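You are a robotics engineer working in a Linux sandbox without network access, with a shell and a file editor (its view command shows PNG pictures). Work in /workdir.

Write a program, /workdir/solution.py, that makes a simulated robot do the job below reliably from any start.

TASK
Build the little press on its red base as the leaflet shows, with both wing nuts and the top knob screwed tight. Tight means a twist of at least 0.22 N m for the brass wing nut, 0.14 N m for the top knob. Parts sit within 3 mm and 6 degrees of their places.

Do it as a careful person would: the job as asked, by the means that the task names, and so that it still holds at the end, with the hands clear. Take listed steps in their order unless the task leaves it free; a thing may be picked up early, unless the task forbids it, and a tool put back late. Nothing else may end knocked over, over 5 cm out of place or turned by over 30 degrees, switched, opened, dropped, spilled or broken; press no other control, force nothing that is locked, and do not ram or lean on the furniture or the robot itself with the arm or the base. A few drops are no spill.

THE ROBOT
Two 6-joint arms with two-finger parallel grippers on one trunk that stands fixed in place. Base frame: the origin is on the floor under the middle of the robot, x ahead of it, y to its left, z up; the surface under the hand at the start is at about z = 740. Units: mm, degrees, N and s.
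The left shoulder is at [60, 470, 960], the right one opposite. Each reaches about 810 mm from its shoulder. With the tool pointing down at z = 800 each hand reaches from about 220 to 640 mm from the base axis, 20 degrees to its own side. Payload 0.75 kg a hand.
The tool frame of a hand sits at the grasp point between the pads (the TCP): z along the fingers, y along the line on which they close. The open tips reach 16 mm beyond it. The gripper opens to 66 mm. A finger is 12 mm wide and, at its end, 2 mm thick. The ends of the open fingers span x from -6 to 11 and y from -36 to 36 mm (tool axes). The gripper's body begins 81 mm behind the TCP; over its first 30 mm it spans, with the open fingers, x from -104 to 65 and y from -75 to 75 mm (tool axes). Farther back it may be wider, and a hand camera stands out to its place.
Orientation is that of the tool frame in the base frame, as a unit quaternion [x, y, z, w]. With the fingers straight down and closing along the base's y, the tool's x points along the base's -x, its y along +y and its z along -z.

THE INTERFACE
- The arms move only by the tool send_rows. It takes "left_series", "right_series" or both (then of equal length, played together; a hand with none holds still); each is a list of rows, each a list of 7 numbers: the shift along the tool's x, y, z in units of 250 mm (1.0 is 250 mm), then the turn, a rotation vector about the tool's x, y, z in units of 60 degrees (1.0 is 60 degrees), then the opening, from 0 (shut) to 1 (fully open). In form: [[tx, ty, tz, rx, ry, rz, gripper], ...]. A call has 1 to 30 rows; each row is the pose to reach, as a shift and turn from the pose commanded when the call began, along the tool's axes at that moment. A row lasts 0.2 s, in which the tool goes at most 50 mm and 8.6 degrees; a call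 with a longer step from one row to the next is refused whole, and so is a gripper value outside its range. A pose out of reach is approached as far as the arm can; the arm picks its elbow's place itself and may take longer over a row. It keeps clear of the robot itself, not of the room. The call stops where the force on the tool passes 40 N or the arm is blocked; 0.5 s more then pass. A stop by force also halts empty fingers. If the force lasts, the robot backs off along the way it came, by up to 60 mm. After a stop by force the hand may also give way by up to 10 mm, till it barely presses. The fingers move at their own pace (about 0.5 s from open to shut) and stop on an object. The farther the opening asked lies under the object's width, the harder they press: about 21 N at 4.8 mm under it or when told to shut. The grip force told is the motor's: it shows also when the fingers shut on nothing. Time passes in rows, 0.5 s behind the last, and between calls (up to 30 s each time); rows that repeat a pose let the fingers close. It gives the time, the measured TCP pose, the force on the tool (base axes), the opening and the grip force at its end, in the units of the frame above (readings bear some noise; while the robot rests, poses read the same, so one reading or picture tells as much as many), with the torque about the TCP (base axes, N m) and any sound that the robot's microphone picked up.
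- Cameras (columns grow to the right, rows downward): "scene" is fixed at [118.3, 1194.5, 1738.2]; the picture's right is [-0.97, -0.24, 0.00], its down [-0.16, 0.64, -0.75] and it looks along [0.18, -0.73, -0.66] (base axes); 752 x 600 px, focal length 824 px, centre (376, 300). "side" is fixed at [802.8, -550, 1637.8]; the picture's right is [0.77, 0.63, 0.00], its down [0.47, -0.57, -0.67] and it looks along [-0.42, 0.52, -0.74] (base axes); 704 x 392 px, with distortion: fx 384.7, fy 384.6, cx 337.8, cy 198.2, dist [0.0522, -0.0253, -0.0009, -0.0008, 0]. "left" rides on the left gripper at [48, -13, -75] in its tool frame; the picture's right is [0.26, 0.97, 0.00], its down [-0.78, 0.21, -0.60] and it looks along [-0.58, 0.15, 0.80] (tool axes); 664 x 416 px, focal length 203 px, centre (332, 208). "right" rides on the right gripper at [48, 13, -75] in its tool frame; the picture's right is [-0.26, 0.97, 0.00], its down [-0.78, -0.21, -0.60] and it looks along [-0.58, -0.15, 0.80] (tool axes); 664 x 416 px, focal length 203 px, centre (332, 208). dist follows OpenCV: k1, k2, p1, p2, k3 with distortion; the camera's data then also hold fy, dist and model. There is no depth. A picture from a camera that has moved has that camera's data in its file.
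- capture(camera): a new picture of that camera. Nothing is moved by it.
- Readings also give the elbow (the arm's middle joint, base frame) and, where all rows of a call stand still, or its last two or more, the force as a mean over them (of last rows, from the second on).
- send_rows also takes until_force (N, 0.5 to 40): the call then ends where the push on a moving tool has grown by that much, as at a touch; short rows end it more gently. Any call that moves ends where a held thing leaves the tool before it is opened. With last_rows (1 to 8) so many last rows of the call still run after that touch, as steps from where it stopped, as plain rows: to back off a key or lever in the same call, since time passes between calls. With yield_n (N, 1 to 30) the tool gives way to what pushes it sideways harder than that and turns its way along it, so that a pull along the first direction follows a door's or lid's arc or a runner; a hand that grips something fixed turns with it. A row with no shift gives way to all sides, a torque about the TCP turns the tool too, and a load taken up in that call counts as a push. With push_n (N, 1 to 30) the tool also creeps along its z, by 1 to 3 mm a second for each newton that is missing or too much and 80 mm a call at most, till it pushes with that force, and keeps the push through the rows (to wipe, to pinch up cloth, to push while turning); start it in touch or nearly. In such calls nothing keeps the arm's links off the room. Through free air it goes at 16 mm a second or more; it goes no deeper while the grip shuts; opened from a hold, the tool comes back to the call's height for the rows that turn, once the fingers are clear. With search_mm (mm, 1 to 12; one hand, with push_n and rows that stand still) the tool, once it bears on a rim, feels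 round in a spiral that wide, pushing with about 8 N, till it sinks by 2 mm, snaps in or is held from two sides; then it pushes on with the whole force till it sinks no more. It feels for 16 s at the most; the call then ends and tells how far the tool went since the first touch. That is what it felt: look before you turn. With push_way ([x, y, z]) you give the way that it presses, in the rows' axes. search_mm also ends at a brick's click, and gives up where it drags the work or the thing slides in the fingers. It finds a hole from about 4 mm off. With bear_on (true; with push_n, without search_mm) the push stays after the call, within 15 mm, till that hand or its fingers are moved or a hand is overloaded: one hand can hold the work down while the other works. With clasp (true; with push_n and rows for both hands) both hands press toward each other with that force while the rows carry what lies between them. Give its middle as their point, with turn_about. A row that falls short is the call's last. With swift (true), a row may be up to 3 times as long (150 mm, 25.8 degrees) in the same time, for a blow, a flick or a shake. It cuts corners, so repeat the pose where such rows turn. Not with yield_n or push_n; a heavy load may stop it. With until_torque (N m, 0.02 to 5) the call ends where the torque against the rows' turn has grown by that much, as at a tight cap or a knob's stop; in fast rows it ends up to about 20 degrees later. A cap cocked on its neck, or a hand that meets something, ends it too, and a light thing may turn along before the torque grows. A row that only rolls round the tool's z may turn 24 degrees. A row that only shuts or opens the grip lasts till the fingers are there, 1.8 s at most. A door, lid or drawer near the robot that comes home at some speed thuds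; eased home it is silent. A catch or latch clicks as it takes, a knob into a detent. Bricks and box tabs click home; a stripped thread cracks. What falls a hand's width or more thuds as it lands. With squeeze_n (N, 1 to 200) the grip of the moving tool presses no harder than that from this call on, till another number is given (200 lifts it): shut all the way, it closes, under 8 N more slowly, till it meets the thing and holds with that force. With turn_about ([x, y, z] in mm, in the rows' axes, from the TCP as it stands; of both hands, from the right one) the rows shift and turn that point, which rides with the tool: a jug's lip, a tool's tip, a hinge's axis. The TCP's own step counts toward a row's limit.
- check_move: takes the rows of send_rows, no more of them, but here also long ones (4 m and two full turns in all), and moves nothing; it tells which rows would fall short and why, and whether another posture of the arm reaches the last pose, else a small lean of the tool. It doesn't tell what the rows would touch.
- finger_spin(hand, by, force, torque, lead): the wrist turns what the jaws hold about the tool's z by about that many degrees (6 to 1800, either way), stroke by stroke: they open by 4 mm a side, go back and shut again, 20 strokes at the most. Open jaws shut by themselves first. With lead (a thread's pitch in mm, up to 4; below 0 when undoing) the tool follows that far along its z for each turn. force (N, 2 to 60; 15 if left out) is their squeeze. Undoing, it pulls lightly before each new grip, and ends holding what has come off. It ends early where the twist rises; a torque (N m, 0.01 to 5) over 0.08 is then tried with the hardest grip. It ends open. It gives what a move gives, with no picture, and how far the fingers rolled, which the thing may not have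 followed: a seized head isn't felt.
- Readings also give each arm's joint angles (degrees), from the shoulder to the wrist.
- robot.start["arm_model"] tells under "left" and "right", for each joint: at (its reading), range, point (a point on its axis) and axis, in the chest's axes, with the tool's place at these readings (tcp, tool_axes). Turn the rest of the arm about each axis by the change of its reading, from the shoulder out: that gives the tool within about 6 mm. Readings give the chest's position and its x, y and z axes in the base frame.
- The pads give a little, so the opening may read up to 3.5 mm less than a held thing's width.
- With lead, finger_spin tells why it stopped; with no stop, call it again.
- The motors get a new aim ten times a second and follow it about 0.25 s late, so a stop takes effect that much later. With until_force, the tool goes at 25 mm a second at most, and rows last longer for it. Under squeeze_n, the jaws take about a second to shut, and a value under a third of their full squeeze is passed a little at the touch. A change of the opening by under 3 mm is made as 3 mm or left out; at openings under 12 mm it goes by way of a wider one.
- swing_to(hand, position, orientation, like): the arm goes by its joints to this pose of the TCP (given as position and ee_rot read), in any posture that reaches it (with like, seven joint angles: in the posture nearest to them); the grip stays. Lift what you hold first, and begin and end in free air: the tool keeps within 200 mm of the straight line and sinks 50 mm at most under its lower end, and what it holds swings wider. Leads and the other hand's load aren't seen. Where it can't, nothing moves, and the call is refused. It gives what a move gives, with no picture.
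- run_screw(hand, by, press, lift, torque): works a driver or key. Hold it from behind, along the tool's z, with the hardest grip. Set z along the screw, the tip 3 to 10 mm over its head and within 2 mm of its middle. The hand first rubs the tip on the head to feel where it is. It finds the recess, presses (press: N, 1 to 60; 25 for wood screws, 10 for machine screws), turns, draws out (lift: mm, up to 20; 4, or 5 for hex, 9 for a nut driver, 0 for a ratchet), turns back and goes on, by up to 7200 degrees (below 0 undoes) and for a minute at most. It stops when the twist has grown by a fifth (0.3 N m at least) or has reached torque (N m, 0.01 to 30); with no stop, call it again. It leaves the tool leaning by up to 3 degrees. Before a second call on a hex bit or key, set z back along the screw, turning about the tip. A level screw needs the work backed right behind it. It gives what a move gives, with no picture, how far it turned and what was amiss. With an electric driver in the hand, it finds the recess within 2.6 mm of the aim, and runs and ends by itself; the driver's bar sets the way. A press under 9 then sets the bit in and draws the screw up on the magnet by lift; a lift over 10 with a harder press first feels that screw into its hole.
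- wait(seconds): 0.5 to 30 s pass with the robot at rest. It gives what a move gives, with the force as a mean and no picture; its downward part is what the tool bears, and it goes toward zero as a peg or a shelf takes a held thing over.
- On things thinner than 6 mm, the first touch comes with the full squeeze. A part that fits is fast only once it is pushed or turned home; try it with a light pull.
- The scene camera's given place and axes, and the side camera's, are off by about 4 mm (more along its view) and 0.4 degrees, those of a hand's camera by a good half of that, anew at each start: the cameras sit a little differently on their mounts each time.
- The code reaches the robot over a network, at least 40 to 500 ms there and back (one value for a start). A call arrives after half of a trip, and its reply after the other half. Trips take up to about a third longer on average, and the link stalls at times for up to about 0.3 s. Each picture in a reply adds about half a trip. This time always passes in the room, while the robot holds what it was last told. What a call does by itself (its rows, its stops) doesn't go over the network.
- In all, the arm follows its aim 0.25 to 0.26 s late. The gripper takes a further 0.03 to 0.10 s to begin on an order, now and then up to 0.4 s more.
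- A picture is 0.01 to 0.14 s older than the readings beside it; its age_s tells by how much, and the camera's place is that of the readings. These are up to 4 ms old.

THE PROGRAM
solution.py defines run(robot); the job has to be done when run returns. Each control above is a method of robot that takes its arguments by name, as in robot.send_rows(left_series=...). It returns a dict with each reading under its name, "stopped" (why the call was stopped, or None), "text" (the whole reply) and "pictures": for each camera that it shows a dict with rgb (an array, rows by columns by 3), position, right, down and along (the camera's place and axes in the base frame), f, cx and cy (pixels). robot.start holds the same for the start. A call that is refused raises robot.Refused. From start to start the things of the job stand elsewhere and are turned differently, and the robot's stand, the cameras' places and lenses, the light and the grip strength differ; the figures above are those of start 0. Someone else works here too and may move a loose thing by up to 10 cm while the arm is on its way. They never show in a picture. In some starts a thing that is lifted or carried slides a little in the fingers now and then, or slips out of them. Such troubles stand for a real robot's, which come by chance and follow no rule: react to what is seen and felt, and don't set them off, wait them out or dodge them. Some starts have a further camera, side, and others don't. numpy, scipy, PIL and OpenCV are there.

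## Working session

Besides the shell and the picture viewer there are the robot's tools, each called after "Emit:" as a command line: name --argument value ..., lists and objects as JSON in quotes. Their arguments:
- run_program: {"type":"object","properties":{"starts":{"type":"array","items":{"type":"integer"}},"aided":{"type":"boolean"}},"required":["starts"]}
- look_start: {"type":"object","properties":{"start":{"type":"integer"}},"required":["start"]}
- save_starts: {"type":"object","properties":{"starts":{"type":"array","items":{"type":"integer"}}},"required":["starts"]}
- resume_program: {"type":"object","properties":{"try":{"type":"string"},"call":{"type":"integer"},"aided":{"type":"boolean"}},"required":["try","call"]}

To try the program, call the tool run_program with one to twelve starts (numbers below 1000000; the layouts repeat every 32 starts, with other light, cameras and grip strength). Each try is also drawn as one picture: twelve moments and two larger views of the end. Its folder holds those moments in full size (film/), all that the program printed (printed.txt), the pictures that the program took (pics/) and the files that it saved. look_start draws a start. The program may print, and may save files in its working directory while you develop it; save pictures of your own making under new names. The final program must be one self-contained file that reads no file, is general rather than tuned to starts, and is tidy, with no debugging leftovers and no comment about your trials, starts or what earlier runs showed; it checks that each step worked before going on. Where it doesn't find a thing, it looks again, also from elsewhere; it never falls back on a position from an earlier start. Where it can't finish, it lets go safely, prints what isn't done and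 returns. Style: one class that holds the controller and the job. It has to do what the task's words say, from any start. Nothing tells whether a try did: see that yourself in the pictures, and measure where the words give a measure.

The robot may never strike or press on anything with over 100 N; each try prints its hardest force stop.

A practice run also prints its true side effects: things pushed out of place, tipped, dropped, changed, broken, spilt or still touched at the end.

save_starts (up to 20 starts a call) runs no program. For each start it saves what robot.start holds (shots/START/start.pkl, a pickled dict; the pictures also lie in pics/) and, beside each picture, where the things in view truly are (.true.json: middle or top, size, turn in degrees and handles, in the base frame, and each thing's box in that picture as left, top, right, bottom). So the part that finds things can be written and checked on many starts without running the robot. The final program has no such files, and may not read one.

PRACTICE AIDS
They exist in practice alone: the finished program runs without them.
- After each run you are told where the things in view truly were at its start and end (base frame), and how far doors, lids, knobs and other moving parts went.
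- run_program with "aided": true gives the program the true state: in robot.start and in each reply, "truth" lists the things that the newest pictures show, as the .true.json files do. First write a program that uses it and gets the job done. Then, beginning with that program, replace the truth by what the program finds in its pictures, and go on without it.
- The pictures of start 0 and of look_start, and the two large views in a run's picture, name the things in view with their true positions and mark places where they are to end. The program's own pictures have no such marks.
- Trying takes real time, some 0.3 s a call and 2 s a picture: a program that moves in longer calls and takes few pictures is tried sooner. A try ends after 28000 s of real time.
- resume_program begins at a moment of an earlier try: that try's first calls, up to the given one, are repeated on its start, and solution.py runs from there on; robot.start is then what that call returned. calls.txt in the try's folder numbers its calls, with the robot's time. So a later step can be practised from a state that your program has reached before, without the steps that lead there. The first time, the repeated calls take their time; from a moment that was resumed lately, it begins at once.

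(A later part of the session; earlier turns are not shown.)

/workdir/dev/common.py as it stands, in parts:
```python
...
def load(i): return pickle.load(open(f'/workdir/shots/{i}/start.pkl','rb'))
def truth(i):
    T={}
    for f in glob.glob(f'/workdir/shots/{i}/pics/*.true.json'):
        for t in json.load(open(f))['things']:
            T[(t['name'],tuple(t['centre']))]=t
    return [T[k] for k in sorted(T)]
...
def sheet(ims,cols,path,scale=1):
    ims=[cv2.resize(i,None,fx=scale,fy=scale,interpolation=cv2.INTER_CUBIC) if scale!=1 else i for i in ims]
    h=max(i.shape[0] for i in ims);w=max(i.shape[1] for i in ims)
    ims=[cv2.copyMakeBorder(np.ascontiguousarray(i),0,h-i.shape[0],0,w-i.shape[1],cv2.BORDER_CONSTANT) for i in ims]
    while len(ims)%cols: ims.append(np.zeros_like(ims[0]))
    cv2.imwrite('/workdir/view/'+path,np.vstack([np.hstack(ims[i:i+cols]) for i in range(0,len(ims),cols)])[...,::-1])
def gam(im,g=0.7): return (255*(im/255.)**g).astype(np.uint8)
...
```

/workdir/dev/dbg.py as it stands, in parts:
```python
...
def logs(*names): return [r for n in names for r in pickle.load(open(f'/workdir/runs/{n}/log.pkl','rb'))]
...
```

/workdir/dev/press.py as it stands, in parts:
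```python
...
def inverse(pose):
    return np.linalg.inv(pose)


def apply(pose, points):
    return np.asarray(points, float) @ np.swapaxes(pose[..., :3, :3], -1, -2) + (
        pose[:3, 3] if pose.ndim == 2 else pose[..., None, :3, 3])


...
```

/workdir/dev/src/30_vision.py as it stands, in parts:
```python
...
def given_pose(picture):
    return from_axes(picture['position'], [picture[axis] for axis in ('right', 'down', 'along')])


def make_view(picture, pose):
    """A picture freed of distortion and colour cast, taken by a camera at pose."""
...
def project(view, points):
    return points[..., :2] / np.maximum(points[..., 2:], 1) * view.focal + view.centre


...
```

```bash
cd /workdir; rm -f dev/joint0.pkl dev/joint1.pkl dev/obs_*.pkl; df -h /workdir | tail -1; cat solution.py; cat dev/kin.py | head -80; cat dev/geo.py | tail -30; cat dev/t12.py; ls start0/pics view | head -60
```

```text
/dev/vda        252G  1.7G   80G   3% /
import sys,os,time; sys.path.insert(0,'/workdir/dev')
from kin import *
def run(robot):
    print(os.getcwd(),time.time())
    d=Dev(robot)
    P={'left':[250,560,1080],'right':[250,-560,1080]}
    for h in P: d.go(h,P[h],DOWN,quiet=True)
    for c in ('scene','side'):
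        if c in robot.start['pictures']: d.snap(c,'clear')
    for h,s in (('left',1),('right',-1)):
        for x,y,dist,yaw,tilt,side in [(400,480,310,0,0,0),(600,380,330,-10,20,0),(380,200,310,-110,0,0),(470,0,330,-50,20,0),(450,0,340,40,0,-20),(450,0,340,-140,0,20)]:
            d.view(h,[x,y*s,750],dist,yaw*s,tilt,'survey',side=side*s)
        d.go(h,P[h],DOWN,quiet=True)
    if os.getcwd().endswith('start0'):
        d.go('left',[360,120,980],DOWN)
        d.view('right',[360,120,1030],300,80,45,'aim')
        for yaw in (0,-45,-90,-135,-180,45,90):
            d.go('left',[360,120,980],Rz(yaw)@DOWN,quiet=True); d.snap('right','grip')
        d.go('left',[360,120,980],Rz(-90)@DOWN,quiet=True)
        d.view('right',[360,120,985],235,80,55,'aim')
        for yaw,g in ((-90,1),(-90,0),(0,0),(0,1),(90,1),(90,.15)):
            d.line('left',[360,120,980],Rz(yaw)@DOWN,grip=g,hold=3,quiet=True); d.snap('right','grip')
        d.go('right',P['right'],DOWN)
        h='left'
        d.go(h,[450,450,800],DOWN,z=1000)
        d.line(h,[450,450,780],grip=0,hold=2)
        r=d.line(h,[450,450,730],until_force=4); print(r['text'])
        for k in range(2):
            r=d.last=robot.send_rows(left_series=[[0,0,0,0,0,0,0]]); print(r['left_position'],r['left_contact_force'])
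        r=d.last=robot.send_rows(left_series=[[0,0,-.1,0,0,0,0],[0,0,-.2,0,0,0,0]]); print(r['left_position'],r['left_ee_rot'],r['left_contact_force'])
        r=d.last=robot.send_rows(left_series=[[0,0,.1,0,0,0,0]]); print(r['left_position'],r['left_ee_rot'],r['left_contact_force'])
        r=d.last=robot.swing_to(hand='left',position=[450,450,780],orientation=[0,1,0,0]); print(r['text'])
        d.cmd[h]=(np.array([450,450,780.]),DOWN)
        d.line(h,[450,450,830]); d.line(h,[450,450,780])
        for z in (765,760,755,750,745,740,735,730): d.line(h,[450,450,z])
        d.line(h,[450,450,830])
        print(robot.check_move(left_series=[[-2,0,0,0,0,0,0]])['text'])
    d.save()
    print(time.time())
import pickle, time
import numpy as np, cv2
from scipy.spatial.transform import Rotation as Rot
DOWN=np.diag([-1.,1,-1])
def rot(axis,deg): return Rot.from_rotvec(np.radians(deg)*np.asarray(axis,float)/np.linalg.norm(axis)).as_matrix()
def Rz(d):
    c,s=np.cos(np.radians(d)),np.sin(np.radians(d)); return np.array([[c,-s,0],[s,c,0],[0,0,1.]])
def Ry(d):
    c,s=np.cos(np.radians(d)),np.sin(np.radians(d)); return np.array([[c,0,s],[0,1,0],[-s,0,c]])
def Rx(d):
    c,s=np.cos(np.radians(d)),np.sin(np.radians(d)); return np.array([[1,0,0],[0,c,-s],[0,s,c]])
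L1,L2,L3,KINK=np.hypot(300,60),300.,200.,np.degrees(np.arctan2(60,300))
SH={'left':np.array([60,470,960.]),'right':np.array([60,-470,960.])}
SG={'left':-1,'right':1}
def canon(h,q7):
    q=np.array(q7)[[0,1,3,4,5,6]]; return q*np.array([SG[h],1,1,SG[h],1,SG[h]])
def fk(h,q):
    A=Rz(q[0]); F=A@Ry(q[1]+q[2]); R=F@Rz(q[3])@Ry(q[4])@Rz(q[5])
    return SH[h]+(A@Ry(q[1]+KINK))[:,2]*L1+F[:,2]*L2+R[:,2]*L3,R
def ik(h,p,R):
    w=p-R[:,2]*L3-SH[h]; az=np.degrees(np.arctan2(w[1],w[0])); r=np.hypot(w[0],w[1]); D=np.linalg.norm(w)
    if D>L1+L2: return None
    el=np.degrees(np.arctan2(r,w[2])); a=np.degrees(np.arccos((L1**2+D*D-L2**2)/(2*L1*D))); b=np.degrees(np.arccos((L2**2+D*D-L1**2)/(2*L2*D)))
    q2=el-a-KINK; th=el+b
    W=(Rz(az)@Ry(th)).T@R
    q5=np.degrees(np.arctan2(W[1,2],W[0,2])); q6=np.degrees(np.arccos(np.clip(W[2,2],-1,1))); q7=np.degrees(np.arctan2(W[2,1],-W[2,0]))
    return np.array([az,q2,th-q2,q5,q6,q7])
def ok(h,p,R,maxd=600):
    q=ik(h,p,R)
    return q is not None and np.linalg.norm(p-R[:,2]*L3-SH[h])<maxd and -100<q[1]<68 and q[2]<170 and abs(q[3])<120 and 12<q[4]<122 and abs(q[5])<170
class Dev:
    def __init__(s,robot):
        s.r=robot; s.last=robot.start; s.log=[]; s.moves=[]
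        s.cmd={h:s.meas(h) for h in('left','right')}
        s.grip={h:min(1.,s.last[h+'_finger_gap']/65.8) for h in('left','right')}
    def meas(s,h): return np.array(s.last[h+'_position']),Rot.from_quat(s.last[h+'_ee_rot']).as_matrix()
    def play(s,h,poses,hold=0,quiet=False,**kw):
        while poses:
            part,poses=poses[:30-hold],poses[30-hold:]
            p0,R0=s.cmd[h]
            rows=[[*(R0.T@(p-p0)/250),*(Rot.from_matrix(R0.T@R).as_rotvec(degrees=True)/60),s.grip[h]] for p,R in part]
            rows+=[rows[-1]]*hold
            s.last=s.r.send_rows(**{h+'_series':[[float(v) for v in r] for r in rows]},**kw)
            s.cmd[h]=part[-1]
            if s.last['stopped']: break
        pm,Rm=s.meas(h)
        s.moves.append((h,s.cmd[h],{k:v for k,v in s.last.items() if k not in('pictures','text')}))
        if not quiet: print(h,'cmd',s.cmd[h][0].round(1),'err',(pm-s.cmd[h][0]).round(1),Rot.from_matrix(Rm@s.cmd[h][1].T).as_rotvec(degrees=True).round(1),'F',s.last[h+'_contact_force'],'gap',s.last[h+'_finger_gap'],'t',s.last['time_s'],s.last['stopped'])
        return s.last
    def line(s,h,p,R=None,grip=None,step=40,astep=7.5,**kw):
        p=np.array(p,float); p0,R0=s.cmd[h]
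        if R is None: R=R0
        if grip is not None: s.grip[h]=grip
        w=Rot.from_matrix(R0.T@R).as_rotvec(degrees=True)
        n=int(max(1,np.ceil(np.linalg.norm(p-p0)/step),np.ceil(np.linalg.norm(w)/astep)))
        return s.play(h,[(p0+(p-p0)*k/n,R0@Rot.from_rotvec(w*k/n,degrees=True).as_matrix()) for k in range(1,n+1)],**kw)
    def path(s,h,way):
        qs=[ik(h,*s.cmd[h])]+[ik(h,*w) for w in way]; out=[]
        for a,b in zip(qs,qs[1:]):
            for n in range(1,200):
                P=[fk(h,a+(b-a)*k/n) for k in range(n+1)]
                if all(np.linalg.norm(u[0]-v[0])<45 and Rot.from_matrix(u[1].T@v[1]).magnitude()<np.radians(8.2) for u,v in zip(P,P[1:])): break
            out+=P[1:]
        return out
    def raised(s,h,p,R,z):
        p=np.array([p[0],p[1],max(z,p[2])])
        d=SH[h]-p; d[2]=0; d/=np.linalg.norm(d)
        for k in range(60):
            if ok(h,p+d*3*k,R): return p+d*3*k,R
        return p,R
    def go(s,h,p,R,z=None,hold=1,**kw):
        p=np.array(p,float)
        if not ok(h,p,R): print('UNREACHABLE',h,p,ik(h,p,R)); return None
        way=[(p,R)]
        if z: way=[s.raised(h,*s.cmd[h],z),s.raised(h,p,R,z)]+way
        return s.play(h,s.path(h,way),hold=hold,**kw)
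    def snap(s,cam,tag=''):
        r=s.r.capture(camera=cam)
        r={**s.last,**r}; r['tag']=tag; r['cam']=cam; r['cmd']=dict(s.cmd); s.log.append(r); return r
    def view(s,h,target,dist,yaw,tilt,tag,z=None,side=0):
    return out
WP=dict(ri=35,ro=45,zo=9,rt=43,h=12,q=5.5,hb=11,hh=12,sw=3.5,s0=2,s1=9)
def nut(p):
    g=type('G',(),p)
    out=[(lathe([(g.r,0),(g.r1,g.h)],20),BRASS)]
    w=[(g.x0,g.z0),(g.x1,g.z1),(g.x2,g.z2),(g.x3,g.z3),(g.x4,g.z4),(g.x5,g.z5),(g.x6,g.z6)]
    out+=[(np.array([[s*x,y,z] for x,z in w for y in(-g.t,g.t)]),BRASS) for s in(-1,1)]
    return out
NP=dict(r=9,r1=9,h=13,t=2,x0=8,z0=2,x1=16,z1=5,x2=21,z2=12,x3=21,z3=19,x4=18,z4=23,x5=13,z5=22,x6=8,z6=13)
def knob(p):
    g=type('G',(),p)
    return [(lathe([(g.r,g.z0),(g.r,22)],24),BLACK),(lathe([(g.s,0),(g.s,g.z0)],16),BRASS)]
KP=dict(r=13.6,z0=10,s=7)
def hoop(p):
    g=type('G',(),p)
    return [(v,STEEL) for v in arc([(g.rb,0),(g.ro,0),(g.ro,g.h),(g.ri,g.h)],0,360,40)]
HP=dict(ri=56,rb=56,ro=59.5,h=16)
def plate(p):
    g=type('G',(),p)
    return [(lathe([(g.r,0),(g.r,g.h)],40),STEEL),(lathe([(g.s,g.h),(g.s,g.z0)],16),STEEL),(lathe([(g.k,g.z0),(g.k,g.z1)],20),STEEL)]
PP=dict(r=40,h=2,s=4,z0=14,k=7,z1=27)
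BP=dict(n=16,ro=75,ri=69.6,z0=0,zf=12,zr=24.4,a0=40.9,a1=44.7,za=17.5,aa=26.1,b0=55.2,b1=60.5,zb=19.7,ab=26.2,ew=15.8,el=120.5,eh=8,pr=6.9,py=88.2,ph=121.5,sr=3.3,sh=153,sl=97.4,s0=9.2,s1=12.4,sz=20.4,sb=7.4,rf=73.3,ra=172.5)
def logs(*names):
    return [r for n in names for r in pickle.load(open(f'/workdir/runs/{n}/log.pkl','rb'))]
def tpose(t):
    c=np.array(t['centre'],float); R=Rz(t['yaw'])
    if 'nut' in t['name']:
        R=R@Rx(t['tilt']); return pose(c-R@[0,0,11.5],R)
    c[2]=t['foot_top_z'][0]
    return pose(c,R)
from dbg import *
import sys
class Fake:
    def __init__(s,i): s.start=load(i)
    def capture(s,camera): return s.cur
for run,i in (('005_start0',0),('006_start0',0),('006_start5',5),('006_start11',11),('006_start14',14)):
    L=logs(run); r=Fake(i); b=PressBuilder(r)
    fixed=[make_view(x['pictures'][x['cam']],given_pose(x['pictures'][x['cam']])) for x in L if x['cam'] in('scene','side')]
    b.base,sc=find_base(fixed); F=[fit_shape(v,SHAPES['base'],b.base,spread(10,10,5,.5,.5,.5),search=15) for v in fixed]
    print(run,b.base[:2,3],sc,[(f.pose[:3,3],round(f.quality,2)) for f in F])
    b.base=shift(*np.mean([f.pose[:2,3] for f in F],0),TABLE_Z)
    for x in L:
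        if x['cam'] not in('left','right') or x['tag'] in('grip','aim','fingers','leaflet'): continue
        arm=b.arms[x['cam']=='right']; r.cur=x; b.take_readings(arm,x); t=time.time(); v=b.look(arm); before=v.pose; n=len(arm.sightings)
        if room_in_joints(arm.joints)<-10: continue
        f=b.sight_base(arm,v)
        if f.weight: print(' ',arm.side,x['tag'],'q %.2f w %d'%(f.quality,f.weight),'pred',to_twist(inverse(b.base)@before@inverse(v.pose)@f.pose),'post',to_twist(inverse(b.base)@f.pose),len(arm.sightings)>n,'%.1fs'%(time.time()-t))
    for arm in b.arms: print(arm.errors)
start0/pics:
000_left.json
000_left.png
000_right.json
000_right.png
000_scene.json
000_scene.png
000_side.json
000_side.png

view:
a.png
b.png
c.png
```

View /workdir/start0/pics/000_scene.png

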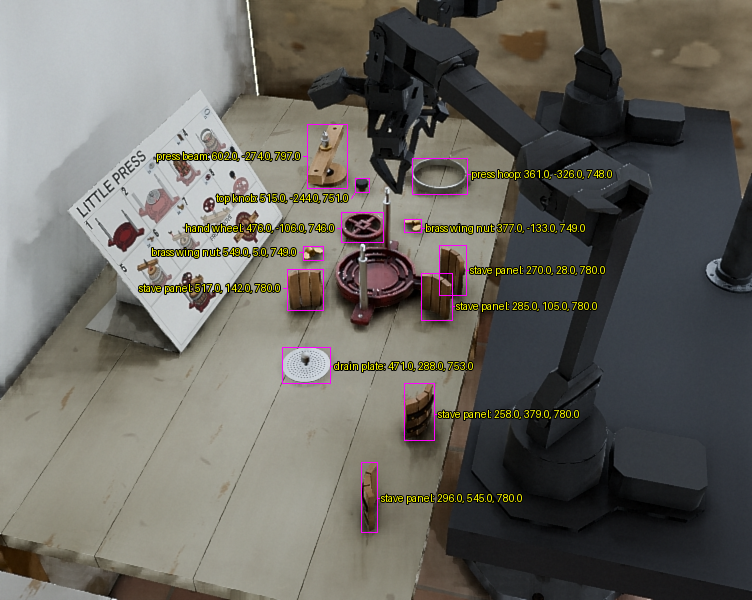

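View /workdir/start0/pics/000_right.png

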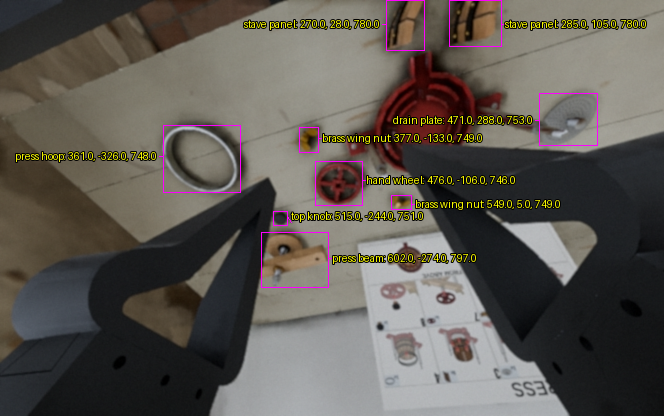

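```bash
cd /workdir/dev; cat > t13.py <<'E'
from dbg import *
for i in range(20):
    T=truth(i); seen={}
    print(i, '; '.join('%s %d,%d y%d'%(t['name'].split()[-1][:5] if 'stave' not in t['name'] else 'S',t['centre'][0],t['centre'][1],t['yaw']) for t in T))
s=load(0); p=s['pictures']['scene']
src=np.float32([[68,208],[205,90],[283,222],[181,349]]); dst=np.float32([[0,0],[1260,0],[1260,900],[0,900]])
ims=[]
for i in range(20):
    s=load(i)
    if 'side' in s['pictures']: pass
L=logs('005_start0'); print([(x['cam'],x['tag']) for x in L])
im=cv2.warpPerspective(p['rgb'],cv2.getPerspectiveTransform(src,dst),(1260,900),flags=cv2.INTER_CUBIC)
sheet([im],1,'a.png')
ims=[x['pictures'][x['cam']]['rgb'] for x in L if x['tag']=='leaflet']
if ims: sheet(ims[:2],1,'b.png',2)
E
python3 t13.py; cat ../shots/0/pics/000_scene.true.json | head -c 1500
```

```text
0 nut 377,-133 y135; nut 549,5 y-129; plate 471,288 y-15; wheel 476,-106 y157; beam 602,-274 y-86; hoop 361,-326 y-128; S 258,379 y150; S 270,28 y-128; S 285,105 y-111; S 296,545 y10; S 517,142 y-66; knob 515,-244 y50
1 nut 328,-202 y31; nut 502,-254 y-24; plate 543,2 y-65; wheel 263,-67 y77; beam 614,-388 y-91; hoop 321,-324 y99; S 290,186 y-3; S 335,225 y180; S 337,85 y75; S 436,312 y-37; S 439,188 y-10; knob 501,-313 y-118
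2 nut 328,107 y127; nut 479,-216 y11; plate 536,360 y-14; wheel 530,-299 y-98; beam 706,-339 y37; hoop 364,-329 y-100; S 306,382 y40; S 434,336 y130; S 514,226 y-134; S 584,-65 y66; S 598,115 y-53; knob 480,-405 y-171
3 nut 320,-122 y-47; nut 549,-21 y-97; plate 686,212 y134; wheel 497,-363 y-176; beam 619,-276 y-92; hoop 352,-294 y-71; S 313,292 y167; S 430,310 y-67; S 531,69 y-46; S 550,170 y46; S 606,-13 y-174; knob 510,-473 y-22
4 nut 459,-449 y109; nut 572,66 y-2; plate 676,401 y159; wheel 556,-122 y169; beam 663,-313 y-111; hoop 495,-322 y9; S 335,126 y107; S 343,220 y-59; S 448,221 y27; S 458,532 y-120; S 521,259 y-71; knob 381,-81 y-172
5 nut 347,71 y-84; nut 577,52 y115; plate 673,314 y46; wheel 392,-238 y147; beam 602,-120 y62; hoop 602,-348 y-34; S 291,42 y-25; S 410,101 y-37; S 459,258 y-129; S 524,130 y-117; S 647,148 y41; knob 487,-370 y104
6 nut 314,118 y0; nut 323,-88 y109; plate 493,321 y159; wheel 640,-90 y3; beam 548,-264 y-83; hoop 354,-375 y-5; S 335,55 y130; S 377,428 y-111; S 421,166 y-67; S 510,425 y135; S 519,198 y84; knob 439,-173 y16
7 nut 315,104 y152; nut 586,-180 y140; plate 619,96 y-164; wheel 632,-37 y129; beam 599,-331 y14; hoop 341,-213 y93; S 324,5 y124; S 406,233 y108; S 465,353 y172; S 473,134 y38; S 591,209 y92; knob 654,-200 y72
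8 nut 428,-301 y95; nut 579,-147 y-113; plate 452,209 y-36; wheel 351,-483 y167; beam 582,-408 y53; hoop 322,-303 y-94; S 292,395 y-33; S 335,102 y-67; S 445,349 y141; S 508,-12 y-99; S 571,67 y78; knob 279,-38 y-95
9 nut 551,-471 y139; nut 600,-313 y172; plate 642,204 y112; wheel 399,-546 y105; beam 540,-205 y-167; hoop 315,-307 y-101; S 305,401 y91; S 343,302 y120; S 381,93 y-118; S 504,370 y-87; S 574,-24 y42; knob 537,-380 y41
10 nut 292,-78 y-61; nut 501,-183 y37; plate 448,327 y-63; wheel 283,-259 y18; beam 505,-506 y-118; hoop 284,-473 y141; S 293,103 y-4; S 298,235 y116; S 334,12 y97; S 440,79 y-82; S 575,2 y111; knob 536,-324 y79
11 nut 284,-206 y-171; nut 470,-260 y-148; plate 579,-182 y51; wheel 540,-622 y23; beam 530,-434 y59; hoop 342,-361 y99; S 354,44 y127; S 359,305 y118; S 429,220 y-170; S 544,10 y-132; S 612,118 y155; knob 385,-670 y176
12 nut 387,-312 y-38; nut 616,37 y27; plate 467,395 y-115; wheel 376,-415 y113; beam 646,-242 y-144; hoop 387,-198 y-84; S 322,551 y-107; S 328,162 y50; S 363,371 y86; S 530,250 y-130; S 532,43 y99; knob 364,-8 y-47
13 nut 477,96 y105; nut 529,27 y-7; plate 405,205 y93; wheel 322,-174 y-103; beam 513,-361 y-138; hoop 295,-382 y7; S 305,273 y53; S 364,95 y-149; S 409,386 y112; S 546,115 y18; S 547,253 y-125; knob 559,-65 y-45
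14 nut 380,7 y-88; nut 443,122 y-90; plate 688,270 y-48; wheel 581,-320 y65; beam 628,-57 y-158; hoop 390,-281 y163; S 370,359 y-11; S 425,475 y-160; S 468,203 y-75; S 473,270 y-78; S 636,129 y-29; knob 401,-79 y55
15 nut 525,-221 y-80; nut 558,-81 y57; plate 339,11 y-71; wheel 477,-337 y-176; beam 628,-517 y85; hoop 316,-372 y169; S 283,340 y137; S 285,-98 y-46; S 319,-208 y-56; S 364,150 y-23; S 614,82 y173; knob 453,-444 y-31
16 nut 396,-460 y3; nut 620,-32 y-75; plate 629,181 y-86; wheel 584,-208 y63; beam 774,-270 y-7; hoop 436,-187 y87; S 346,161 y-103; S 366,400 y-34; S 479,501 y-98; S 652,496 y121; S 701,322 y29; knob 530,-342 y32
17 nut 283,-32 y139; nut 480,-51 y-128; plate 577,83 y-45; wheel 470,-176 y103; beam 677,-305 y-172; hoop 309,-258 y-124; S 290,179 y16; S 363,244 y-85; S 432,245 y-19; S 480,155 y163; S 525,515 y25; knob 349,-377 y-129
18 nut 347,52 y-141; nut 353,-65 y-6; plate 593,386 y52; wheel 590,-169 y14; beam 538,-517 y-10; hoop 501,-350 y-111; S 324,310 y-106; S 433,232 y-68; S 506,347 y-8; S 603,71 y-23; S 622,151 y-166; knob 694,-276 y106
19 nut 277,29 y13; nut 457,134 y-133; plate 542,407 y81; wheel 556,-447 y60; beam 567,73 y99; hoop 344,-260 y-106; S 294,142 y123; S 295,286 y-91; S 309,390 y-81; S 407,229 y-151; S 428,453 y9; knob 253,-111 y141
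[('left', 'base'), ('left', 'base'), ('left', 'base'), ('left', 'base'), ('left', 'base'), ('left', 'base'), ('left', 'stud'), ('left', 'stud'), ('left', 'base'), ('left', 'base'), ('left', 'base'), ('left', 'plate'), ('left', 'stave'), ('left', 'stave'), ('left', 'stave'), ('left', 'stave'), ('left', 'stave'), ('left', 'leaflet'), ('left', 'fingers'), ('left', 'fingers'), ('left', 'fingers'), ('left', 'fingers'), ('left', 'fingers'), ('right', 'hoop'), ('right', 'nut'), ('right', 'nut'), ('right', 'nut'), ('right', 'spindle'), ('right', 'spindle'), ('right', 'base'), ('right', 'base'), ('right', 'base'), ('right', 'base'), ('scene', '')]
{"time_s": 0.0, "things": [{"name": "drain plate", "centre": [471.0, 288.0, 753.0], "size": [80.0, 80.0, 27.0], "yaw": -15.0, "tilt": 0, "foot_top_z": [740.0, 767.0], "box": [282, 347, 330, 383]}, {"name": "stave panel", "centre": [270.0, 28.0, 780.0], "size": [19.0, 61.0, 80.0], "yaw": -128.0, "tilt": 0, "foot_top_z": [740.0, 820.0], "box": [439, 245, 466, 295]}, {"name": "stave panel", "centre": [517.0, 142.0, 780.0], "size": [19.0, 61.0, 80.0], "yaw": -66.0, "tilt": 0, "foot_top_z": [740.0, 820.0], "box": [287, 269, 323, 310]}, {"name": "stave panel", "centre": [296.0, 545.0, 780.0], "size": [19.0, 61.0, 80.0], "yaw": 10.0, "tilt": 0, "foot_top_z": [740.0, 820.0], "box": [361, 462, 377, 532]}, {"name": "stave panel", "centre": [285.0, 105.0, 780.0], "size": [19.0, 61.0, 80.0], "yaw": -111.0, "tilt": 0, "foot_top_z": [740.0, 820.0], "box": [421, 273, 452, 320]}, {"name": "stave panel", "centre": [258.0, 379.0, 780.0], "size": [19.0, 61.0, 80.0], "yaw": 150.0, "tilt": 0, "foot_top_z": [740.0, 820.0], "box": [404, 383, 434, 440]}, {"name": "press hoop", "centre": [361.0, -326.0, 748.0], "size": [119.0, 119.0, 16.0], "yaw": -128.0, "tilt":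 0, "foot_top_z": [740.0, 756.0], "box": [412, 158, 467, 194]}, {"name": "press beam", "centre": [602.0, -274.0, 797.0], "size": [210.0, 86.0, 115.0], "yaw": -86.0, "tilt": 0, "foot_top_z": [740.0, 855.0], "box": [307, 124, 347, 188]}, {"name": "hand wheel", "centre": [476.0, -106.0, 746.0], "size": [90.0, 90.0, 12.0], "yaw": 157.0, "tilt": 0
```

View /workdir/view/b.png

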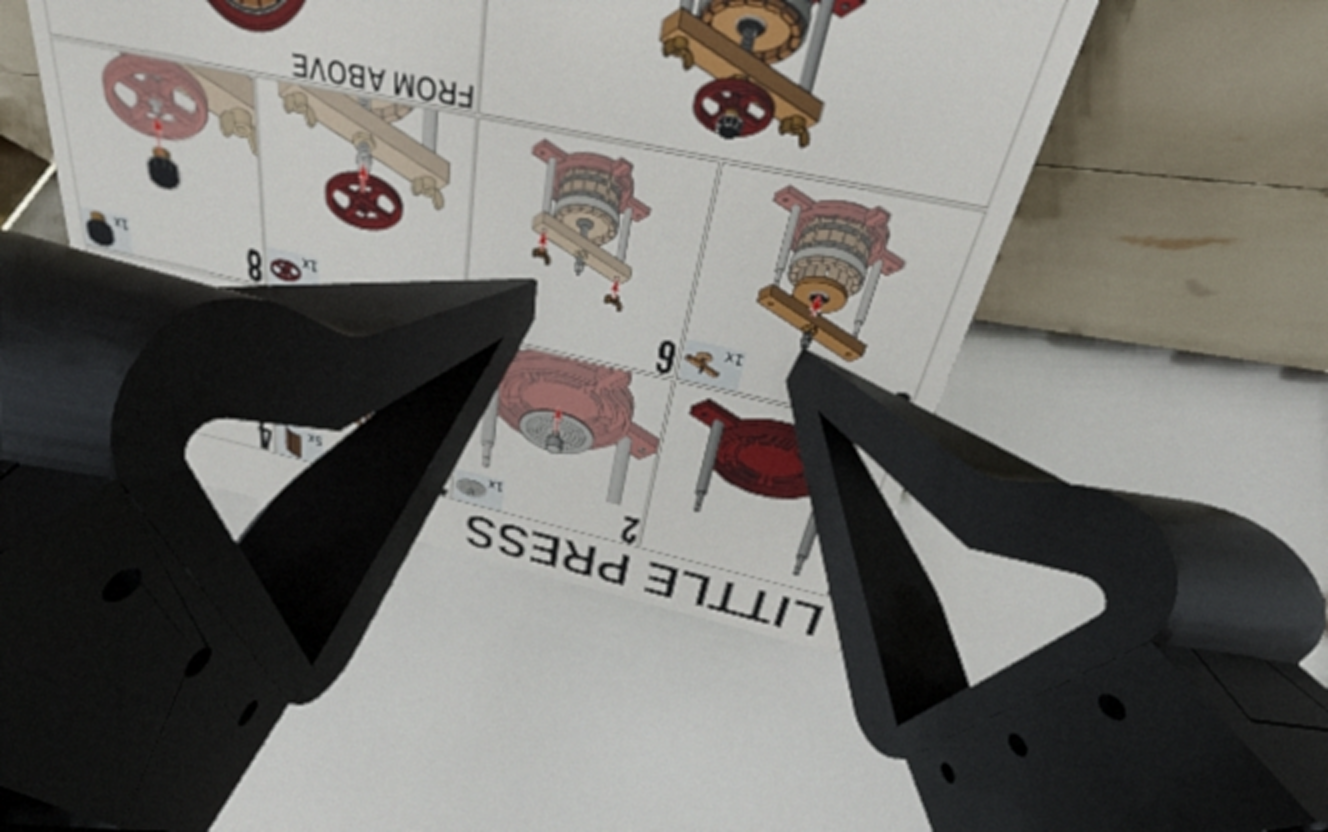

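```bash
cd /workdir; head -20 runs/006_start0/calls.txt | cut -c1-200; ls runs/006_start0; python3 - <<'E'
import pickle
s=pickle.load(open('shots/0/start.pkl','rb'))
print(s.keys()); print(s['text'][:1500]); print(s['arm_model']['left'])
L=pickle.load(open('runs/006_start0/moves.pkl','rb')); print(L[3][2])
E
nproc; free -g; python3 -c "import numba" 
```

```text
1 2.6 s send_rows
2 6.7 s send_rows
3 6.8 s capture
4 6.9 s capture
5 8.7 s send_rows
6 8.8 s capture
7 10.4 s send_rows
8 10.4 s capture
9 13.9 s send_rows
10 13.9 s capture
11 16.4 s send_rows
12 16.4 s capture
13 19.6 s send_rows
14 19.7 s capture
15 25.1 s send_rows
16 25.2 s capture
17 29.6 s send_rows
18 31.4 s send_rows
19 31.5 s capture
20 33.1 s send_rows
calls.txt
film
film.png
log.pkl
moves.pkl
pics
printed.txt
solution.py
dict_keys(['stopped', 'text', 'time_s', 'left_position', 'left_ee_rot', 'left_contact_force', 'left_ft_torque', 'left_finger_gap', 'left_grasp_force', 'left_joint angles', 'left_elbow', 'right_position', 'right_ee_rot', 'right_contact_force', 'right_ft_torque', 'right_finger_gap', 'right_grasp_force', 'right_joint angles', 'right_elbow', 'chest position', 'chest axes', 'pictures', 'arm_model'])
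time_s: 0.0
left_position: [322.7, 265.4, 1132.2]
left_ee_rot: [0.001, 1.0, 0.004, -0.005]
left_contact_force: [-0.9, 0.2, -1.1]
left_ft_torque: [-0.05, -0.03, -0.03]
left_finger_gap: 65.9
left_grasp_force: 0.1
left_joint angles: [37.9, -3.0, 0.0, 79.7, 0.1, 104.1, 37.8]
left_elbow: [95.0, 442.9, 1263.0]
right_position: [342.6, -82.4, 1019.9]
right_ee_rot: [-0.001, 1.0, -0.007, -0.004]
right_contact_force: [-0.5, -0.5, -0.1]
right_ft_torque: [0.0, 0.0, -0.04]
right_finger_gap: 65.9
right_grasp_force: 0.1
right_joint angles: [53.9, 25.5, 0.0, 61.6, -0.1, 93.7, 53.7]
right_elbow: [168.1, -322.0, 1204.8]
chest position: [0.2, 0.1, 959.9]
chest axes: [[1.0, 0.0, 0.0], [0.0, 1.0, 0.0], [0.0, 0.0, 1.0]]
{'at': [37.86, -2.99, 0.0, 79.68, 0.05, 104.12, 37.77], 'range': [[-175.0, 175.0], [-104.0, 70.0], [0.0, 0.0], [2.0, 178.0], [-175.0, 175.0], [-105.0, 126.0], [-175.0, 175.0]], 'point': [[60.0, 470.0, -48.0], [60.0, 470.0, 0.0], [60.0, 470.0, 0.0], [94.6, 443.1, 302.7], [248.3, 323.7, 348.7], [325.1, 263.9, 371.8], [323.9, 264.8, 267.0]], 'axis': [[0.0, 0.0, -1.0], [0.6137, 0.7895, 0.0], [0.0, 0.0, 0.0], [0.6137, 0.7895, 0.0], [-0.7683, 0.5972, -0.2302], [0.6139, 0.7894, -0.0009], [0.0117, -0.008, 0.9999]], 'slides': [False, False, False, False, False, False, False], 'tcp': [322.8, 265.5, 172.0], 'tool_axes': [[-0.9999, 0.001, 0.0109], [0.0011, 1.0, 0.008], [-0.0109, 0.008, -0.9999]]}
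{'stopped': None, 'time_s': 10.4, 'left_position': [448.6, 386.5, 944.1], 'left_ee_rot': [0.083, 0.982, -0.019, 0.167], 'left_contact_force': [-10.1, 1.3, -0.2], 'left_ft_torque': [0.17, 0.29, 0.01], 'left_finger_gap': 65.9, 'left_grasp_force': 0.0, 'left_joint angles': [12.2, 0.0, 0.0, 115.1, -0.4, 45.6, 2.7], 'left_elbow': [118.0, 457.0, 1260.1], 'right_position': [249.7, -561.3, 1076.2], 'right_ee_rot': [0.001, 1.0, 0.01, 0.002], 'right_contact_force': [7.1, -1.7, 3.7], 'right_ft_torque': [-0.15, -0.06, -0.06], 'right_finger_gap': 65.9, 'right_grasp_force': 0.0, 'right_joint angles': [-26.8, -27.8, 0.0, 113.5, 1.1, 94.7, -26.7], 'right_elbow': [-18.1, -430.9, 1253.0], "left joints allow a turn about the tool's z of": [170.0, -170.0], 'chest position': [0.2, 0.1, 959.9], 'chest axes': [[1.0, 0.0, 0.0], [0.0, 1.0, 0.0], [0.0, 0.0, 1.0]], 'truth': [{'name': 'drain plate', 'centre': [471.0, 288.0, 753.0], 'size': [80.0, 80.0, 27.0], 'yaw': -15.0, 'tilt': 0, 'foot_top_z': [740.0, 767.0]}, {'name': 'stave panel', 'centre': [270.0, 28.0, 780.0], 'size': [19.0, 61.0, 80.0], 'yaw': -128.0, 'tilt': 0, 'foot_top_z': [740.0, 820.0]}, {'name': 'stave panel', 'centre': [517.0, 142.0, 780.0], 'size': [19.0, 61.0, 80.0], 'yaw': -66.0, 'tilt': 0, 'foot_top_z': [740.0, 820.0]}, {'name': 'stave panel', 'centre': [296.0, 545.0, 780.0], 'size': [19.0, 61.0, 80.0], 'yaw': 10.0, 'tilt': 0, 'foot_top_z': [740.0, 820.0]}, {'name': 'stave panel', 'centre': [285.0, 105.0, 780.0], 'size': [19.0, 61.0, 80.0], 'yaw': -111.0, 'tilt': 0, 'foot_top_z': [740.0, 820.0]}, {'name': 'stave panel', 'centre': [258.0, 379.0, 780.0], 'size': [19.0, 61.0, 80.0], 'yaw': 150.0, 'tilt': 0, 'foot_top_z': [740.0, 820.0]}, {'name': 'press hoop', 'centre': [361.0, -326.0, 748.0], 'size': [119.0, 119.0, 16.0], 'yaw':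 -128.0, 'tilt': 0, 'foot_top_z': [740.0, 756.0]}, {'name': 'press beam', 'centre': [602.0, -274.0, 797.0], 'size': [210.0, 86.0, 115.0], 'yaw': -86.0, 'tilt': 0, 'foot_top_z': [740.0, 855.0]}, {'name': 'hand wheel', 'centre': [476.0, -106.0, 746.0], 'size': [90.0, 90.0, 12.0], 'yaw': 157.0, 'tilt': 0, 'foot_top_z': [740.0, 752.0]}, {'name': 'brass wing nut', 'centre': [377.0, -133.0, 749.0], 'size': [42.0, 18.0, 23.0], 'yaw': 135.0, 'tilt': 90, 'foot_top_z': [740.0, 758.0]}, {'name': 'brass wing nut', 'centre': [549.0, 5.0, 749.0], 'size': [42.0, 18.0, 23.0], 'yaw': -129.0, 'tilt': 90, 'foot_top_z': [740.0, 758.0]}, {'name': 'top knob', 'centre': [515.0, -244.0, 751.0], 'size': [28.0, 28.0, 22.0], 'yaw': 50.0, 'tilt': 0, 'foot_top_z': [740.0, 762.0]}, {'name': 'leaflet', 'centre': [762.0, 95.0, 873.0], 'size': [420.0, 193.0, 265.0], 'yaw': -96.0, 'tilt': 0, 'foot_top_z': [740.0, 1005.0]}]}
2
               total        used        free      shared  buff/cache   available
Mem:               3           0           3           0           0           3
Swap:              0           0           0Traceback (most recent call last):
  File "<string>", line 1, in <module>
    import numba
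ModuleNotFoundError: No module named 'numba'
```

```bash
cd /workdir/dev; python3 - <<'E'
import pickle,glob
for f in sorted(glob.glob('/workdir/runs/006*/moves.pkl')):
    L=pickle.load(open(f,'rb'))
    print(f,{str(t) for m in L for t in m[2].get('truth',[]) if t['name'] not in ('drain plate','stave panel','press hoop','press beam','hand wheel','brass wing nut','top knob')})
E
cat > t14.py <<'E'
from dbg import *
ims=[]
for i in range(20):
    s=load(i); ims.append(cv2.resize(s['pictures']['scene']['rgb'],None,fx=.5,fy=.5,interpolation=cv2.INTER_AREA))
sheet(ims,5,'a.png')
E
python3 t14.py
```

```text
/workdir/runs/006_start0/moves.pkl {"{'name': 'leaflet', 'centre': [762.0, 95.0, 873.0], 'size': [420.0, 193.0, 265.0], 'yaw': -96.0, 'tilt': 0, 'foot_top_z': [740.0, 1005.0]}"}
/workdir/runs/006_start11/moves.pkl {"{'name': 'leaflet', 'centre': [768.0, -125.0, 873.0], 'size': [420.0, 193.0, 265.0], 'yaw': -91.0, 'tilt': 0, 'foot_top_z': [740.0, 1005.0]}", "{'name': 'scrap tray', 'centre': [420.0, 800.0, 754.0], 'size': [140.0, 110.0, 28.0], 'yaw': -90.0, 'tilt': 0, 'foot_top_z': [740.0, 768.0]}"}
/workdir/runs/006_start14/moves.pkl set()
/workdir/runs/006_start5/moves.pkl {"{'name': 'leaflet', 'centre': [813.0, -69.0, 873.0], 'size': [420.0, 193.0, 265.0], 'yaw': -89.0, 'tilt': 0, 'foot_top_z': [740.0, 1005.0]}"}
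```

View /workdir/view/a.png

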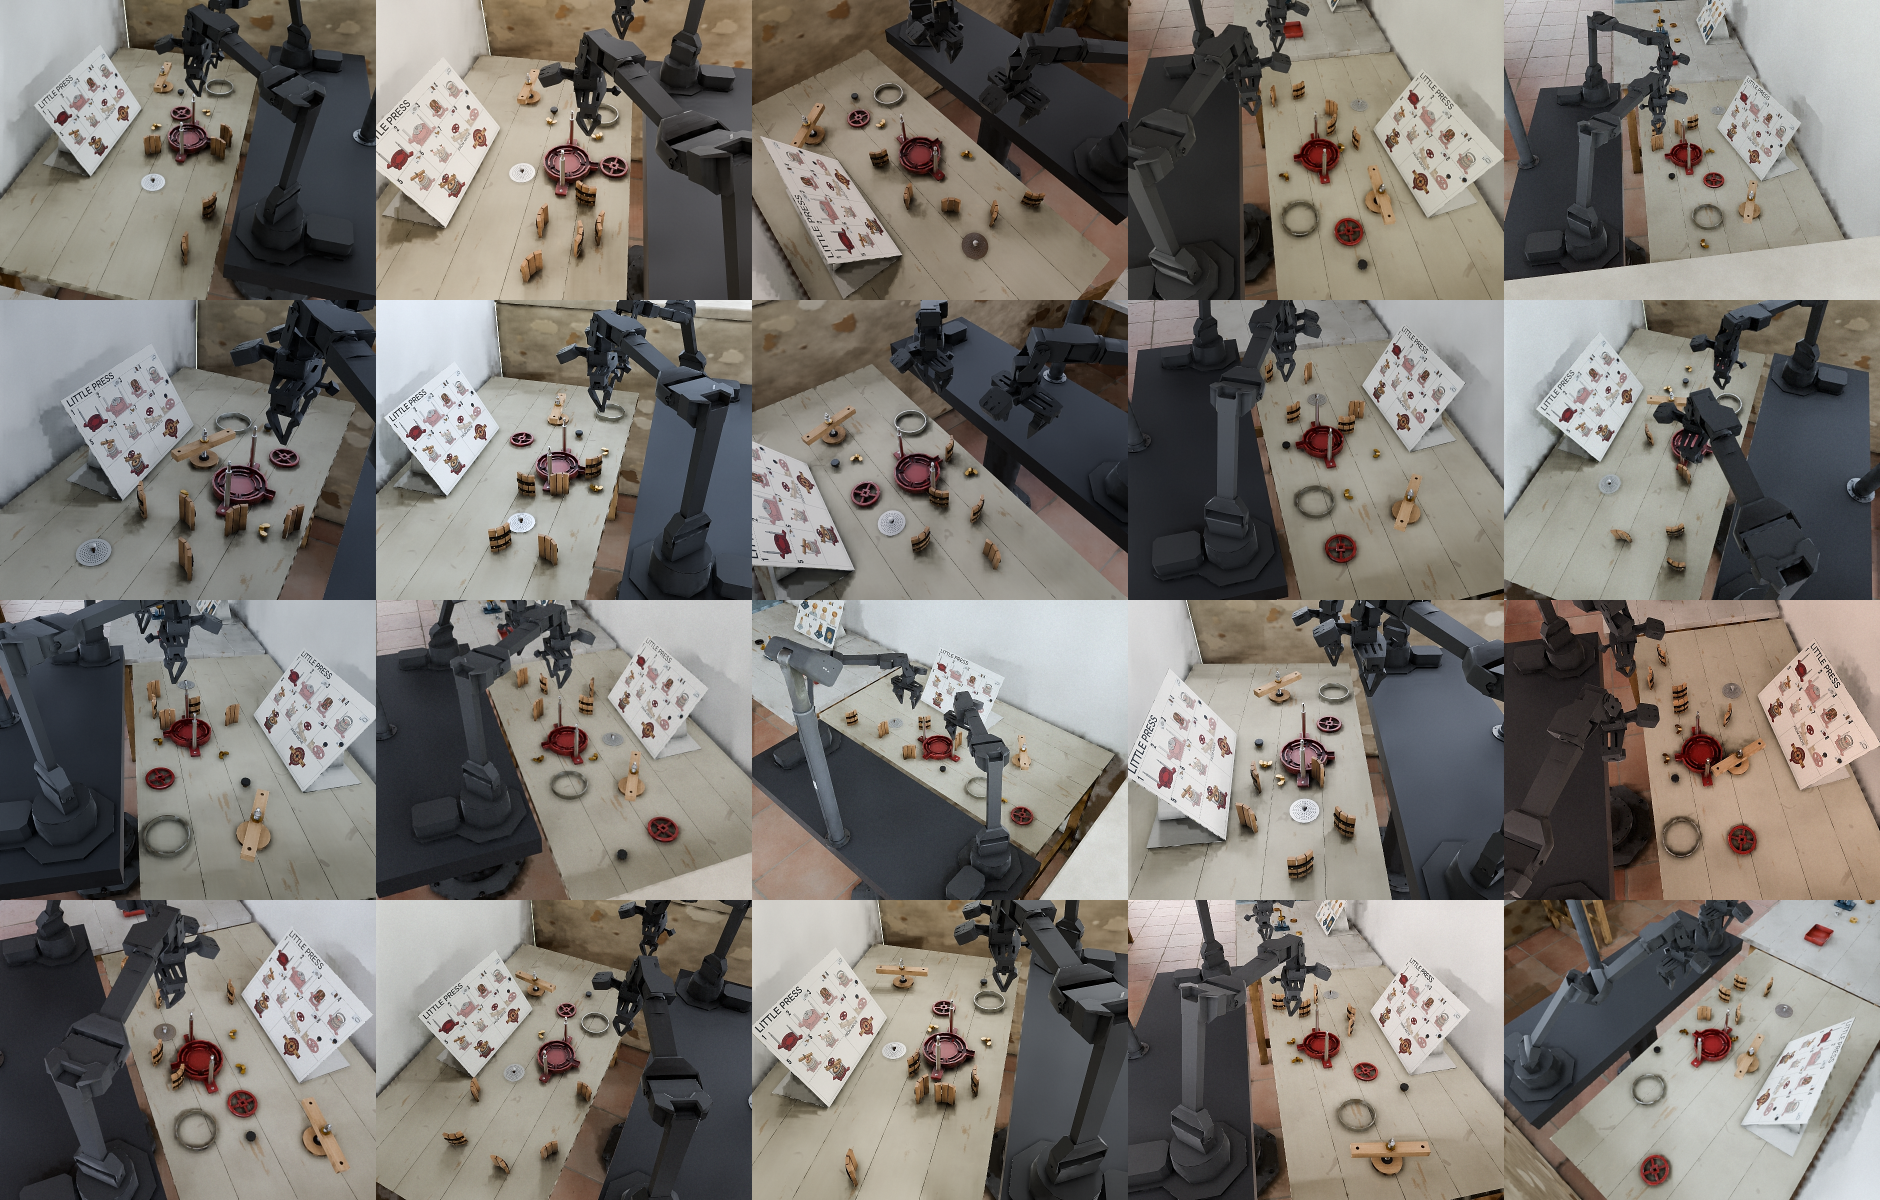

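```bash
cd /workdir/dev; cat > t15.py <<'E'
from dbg import *
ims=[]
for i in (2,7,12,19,5,13):
    s=load(i); p=s['pictures']['scene']; v=make_view(p,given_pose(p)); im=gam(v.rgb,.6).copy()
    for z,col in ((833,(0,255,0)),):
      for x in (150,175,200,225):
        P=np.c_[np.full(60,x),np.linspace(-700,700,60),np.full(60,z)]
        for q in project(v,apply(inverse(v.pose),P)): cv2.circle(im,tuple(q.round().astype(int)),1,col if x!=200 else (255,0,0),-1)
    ims.append(im)
sheet(ims,3,'a.png',.85)
E
python3 t15.py
```

```text
(no output)
```

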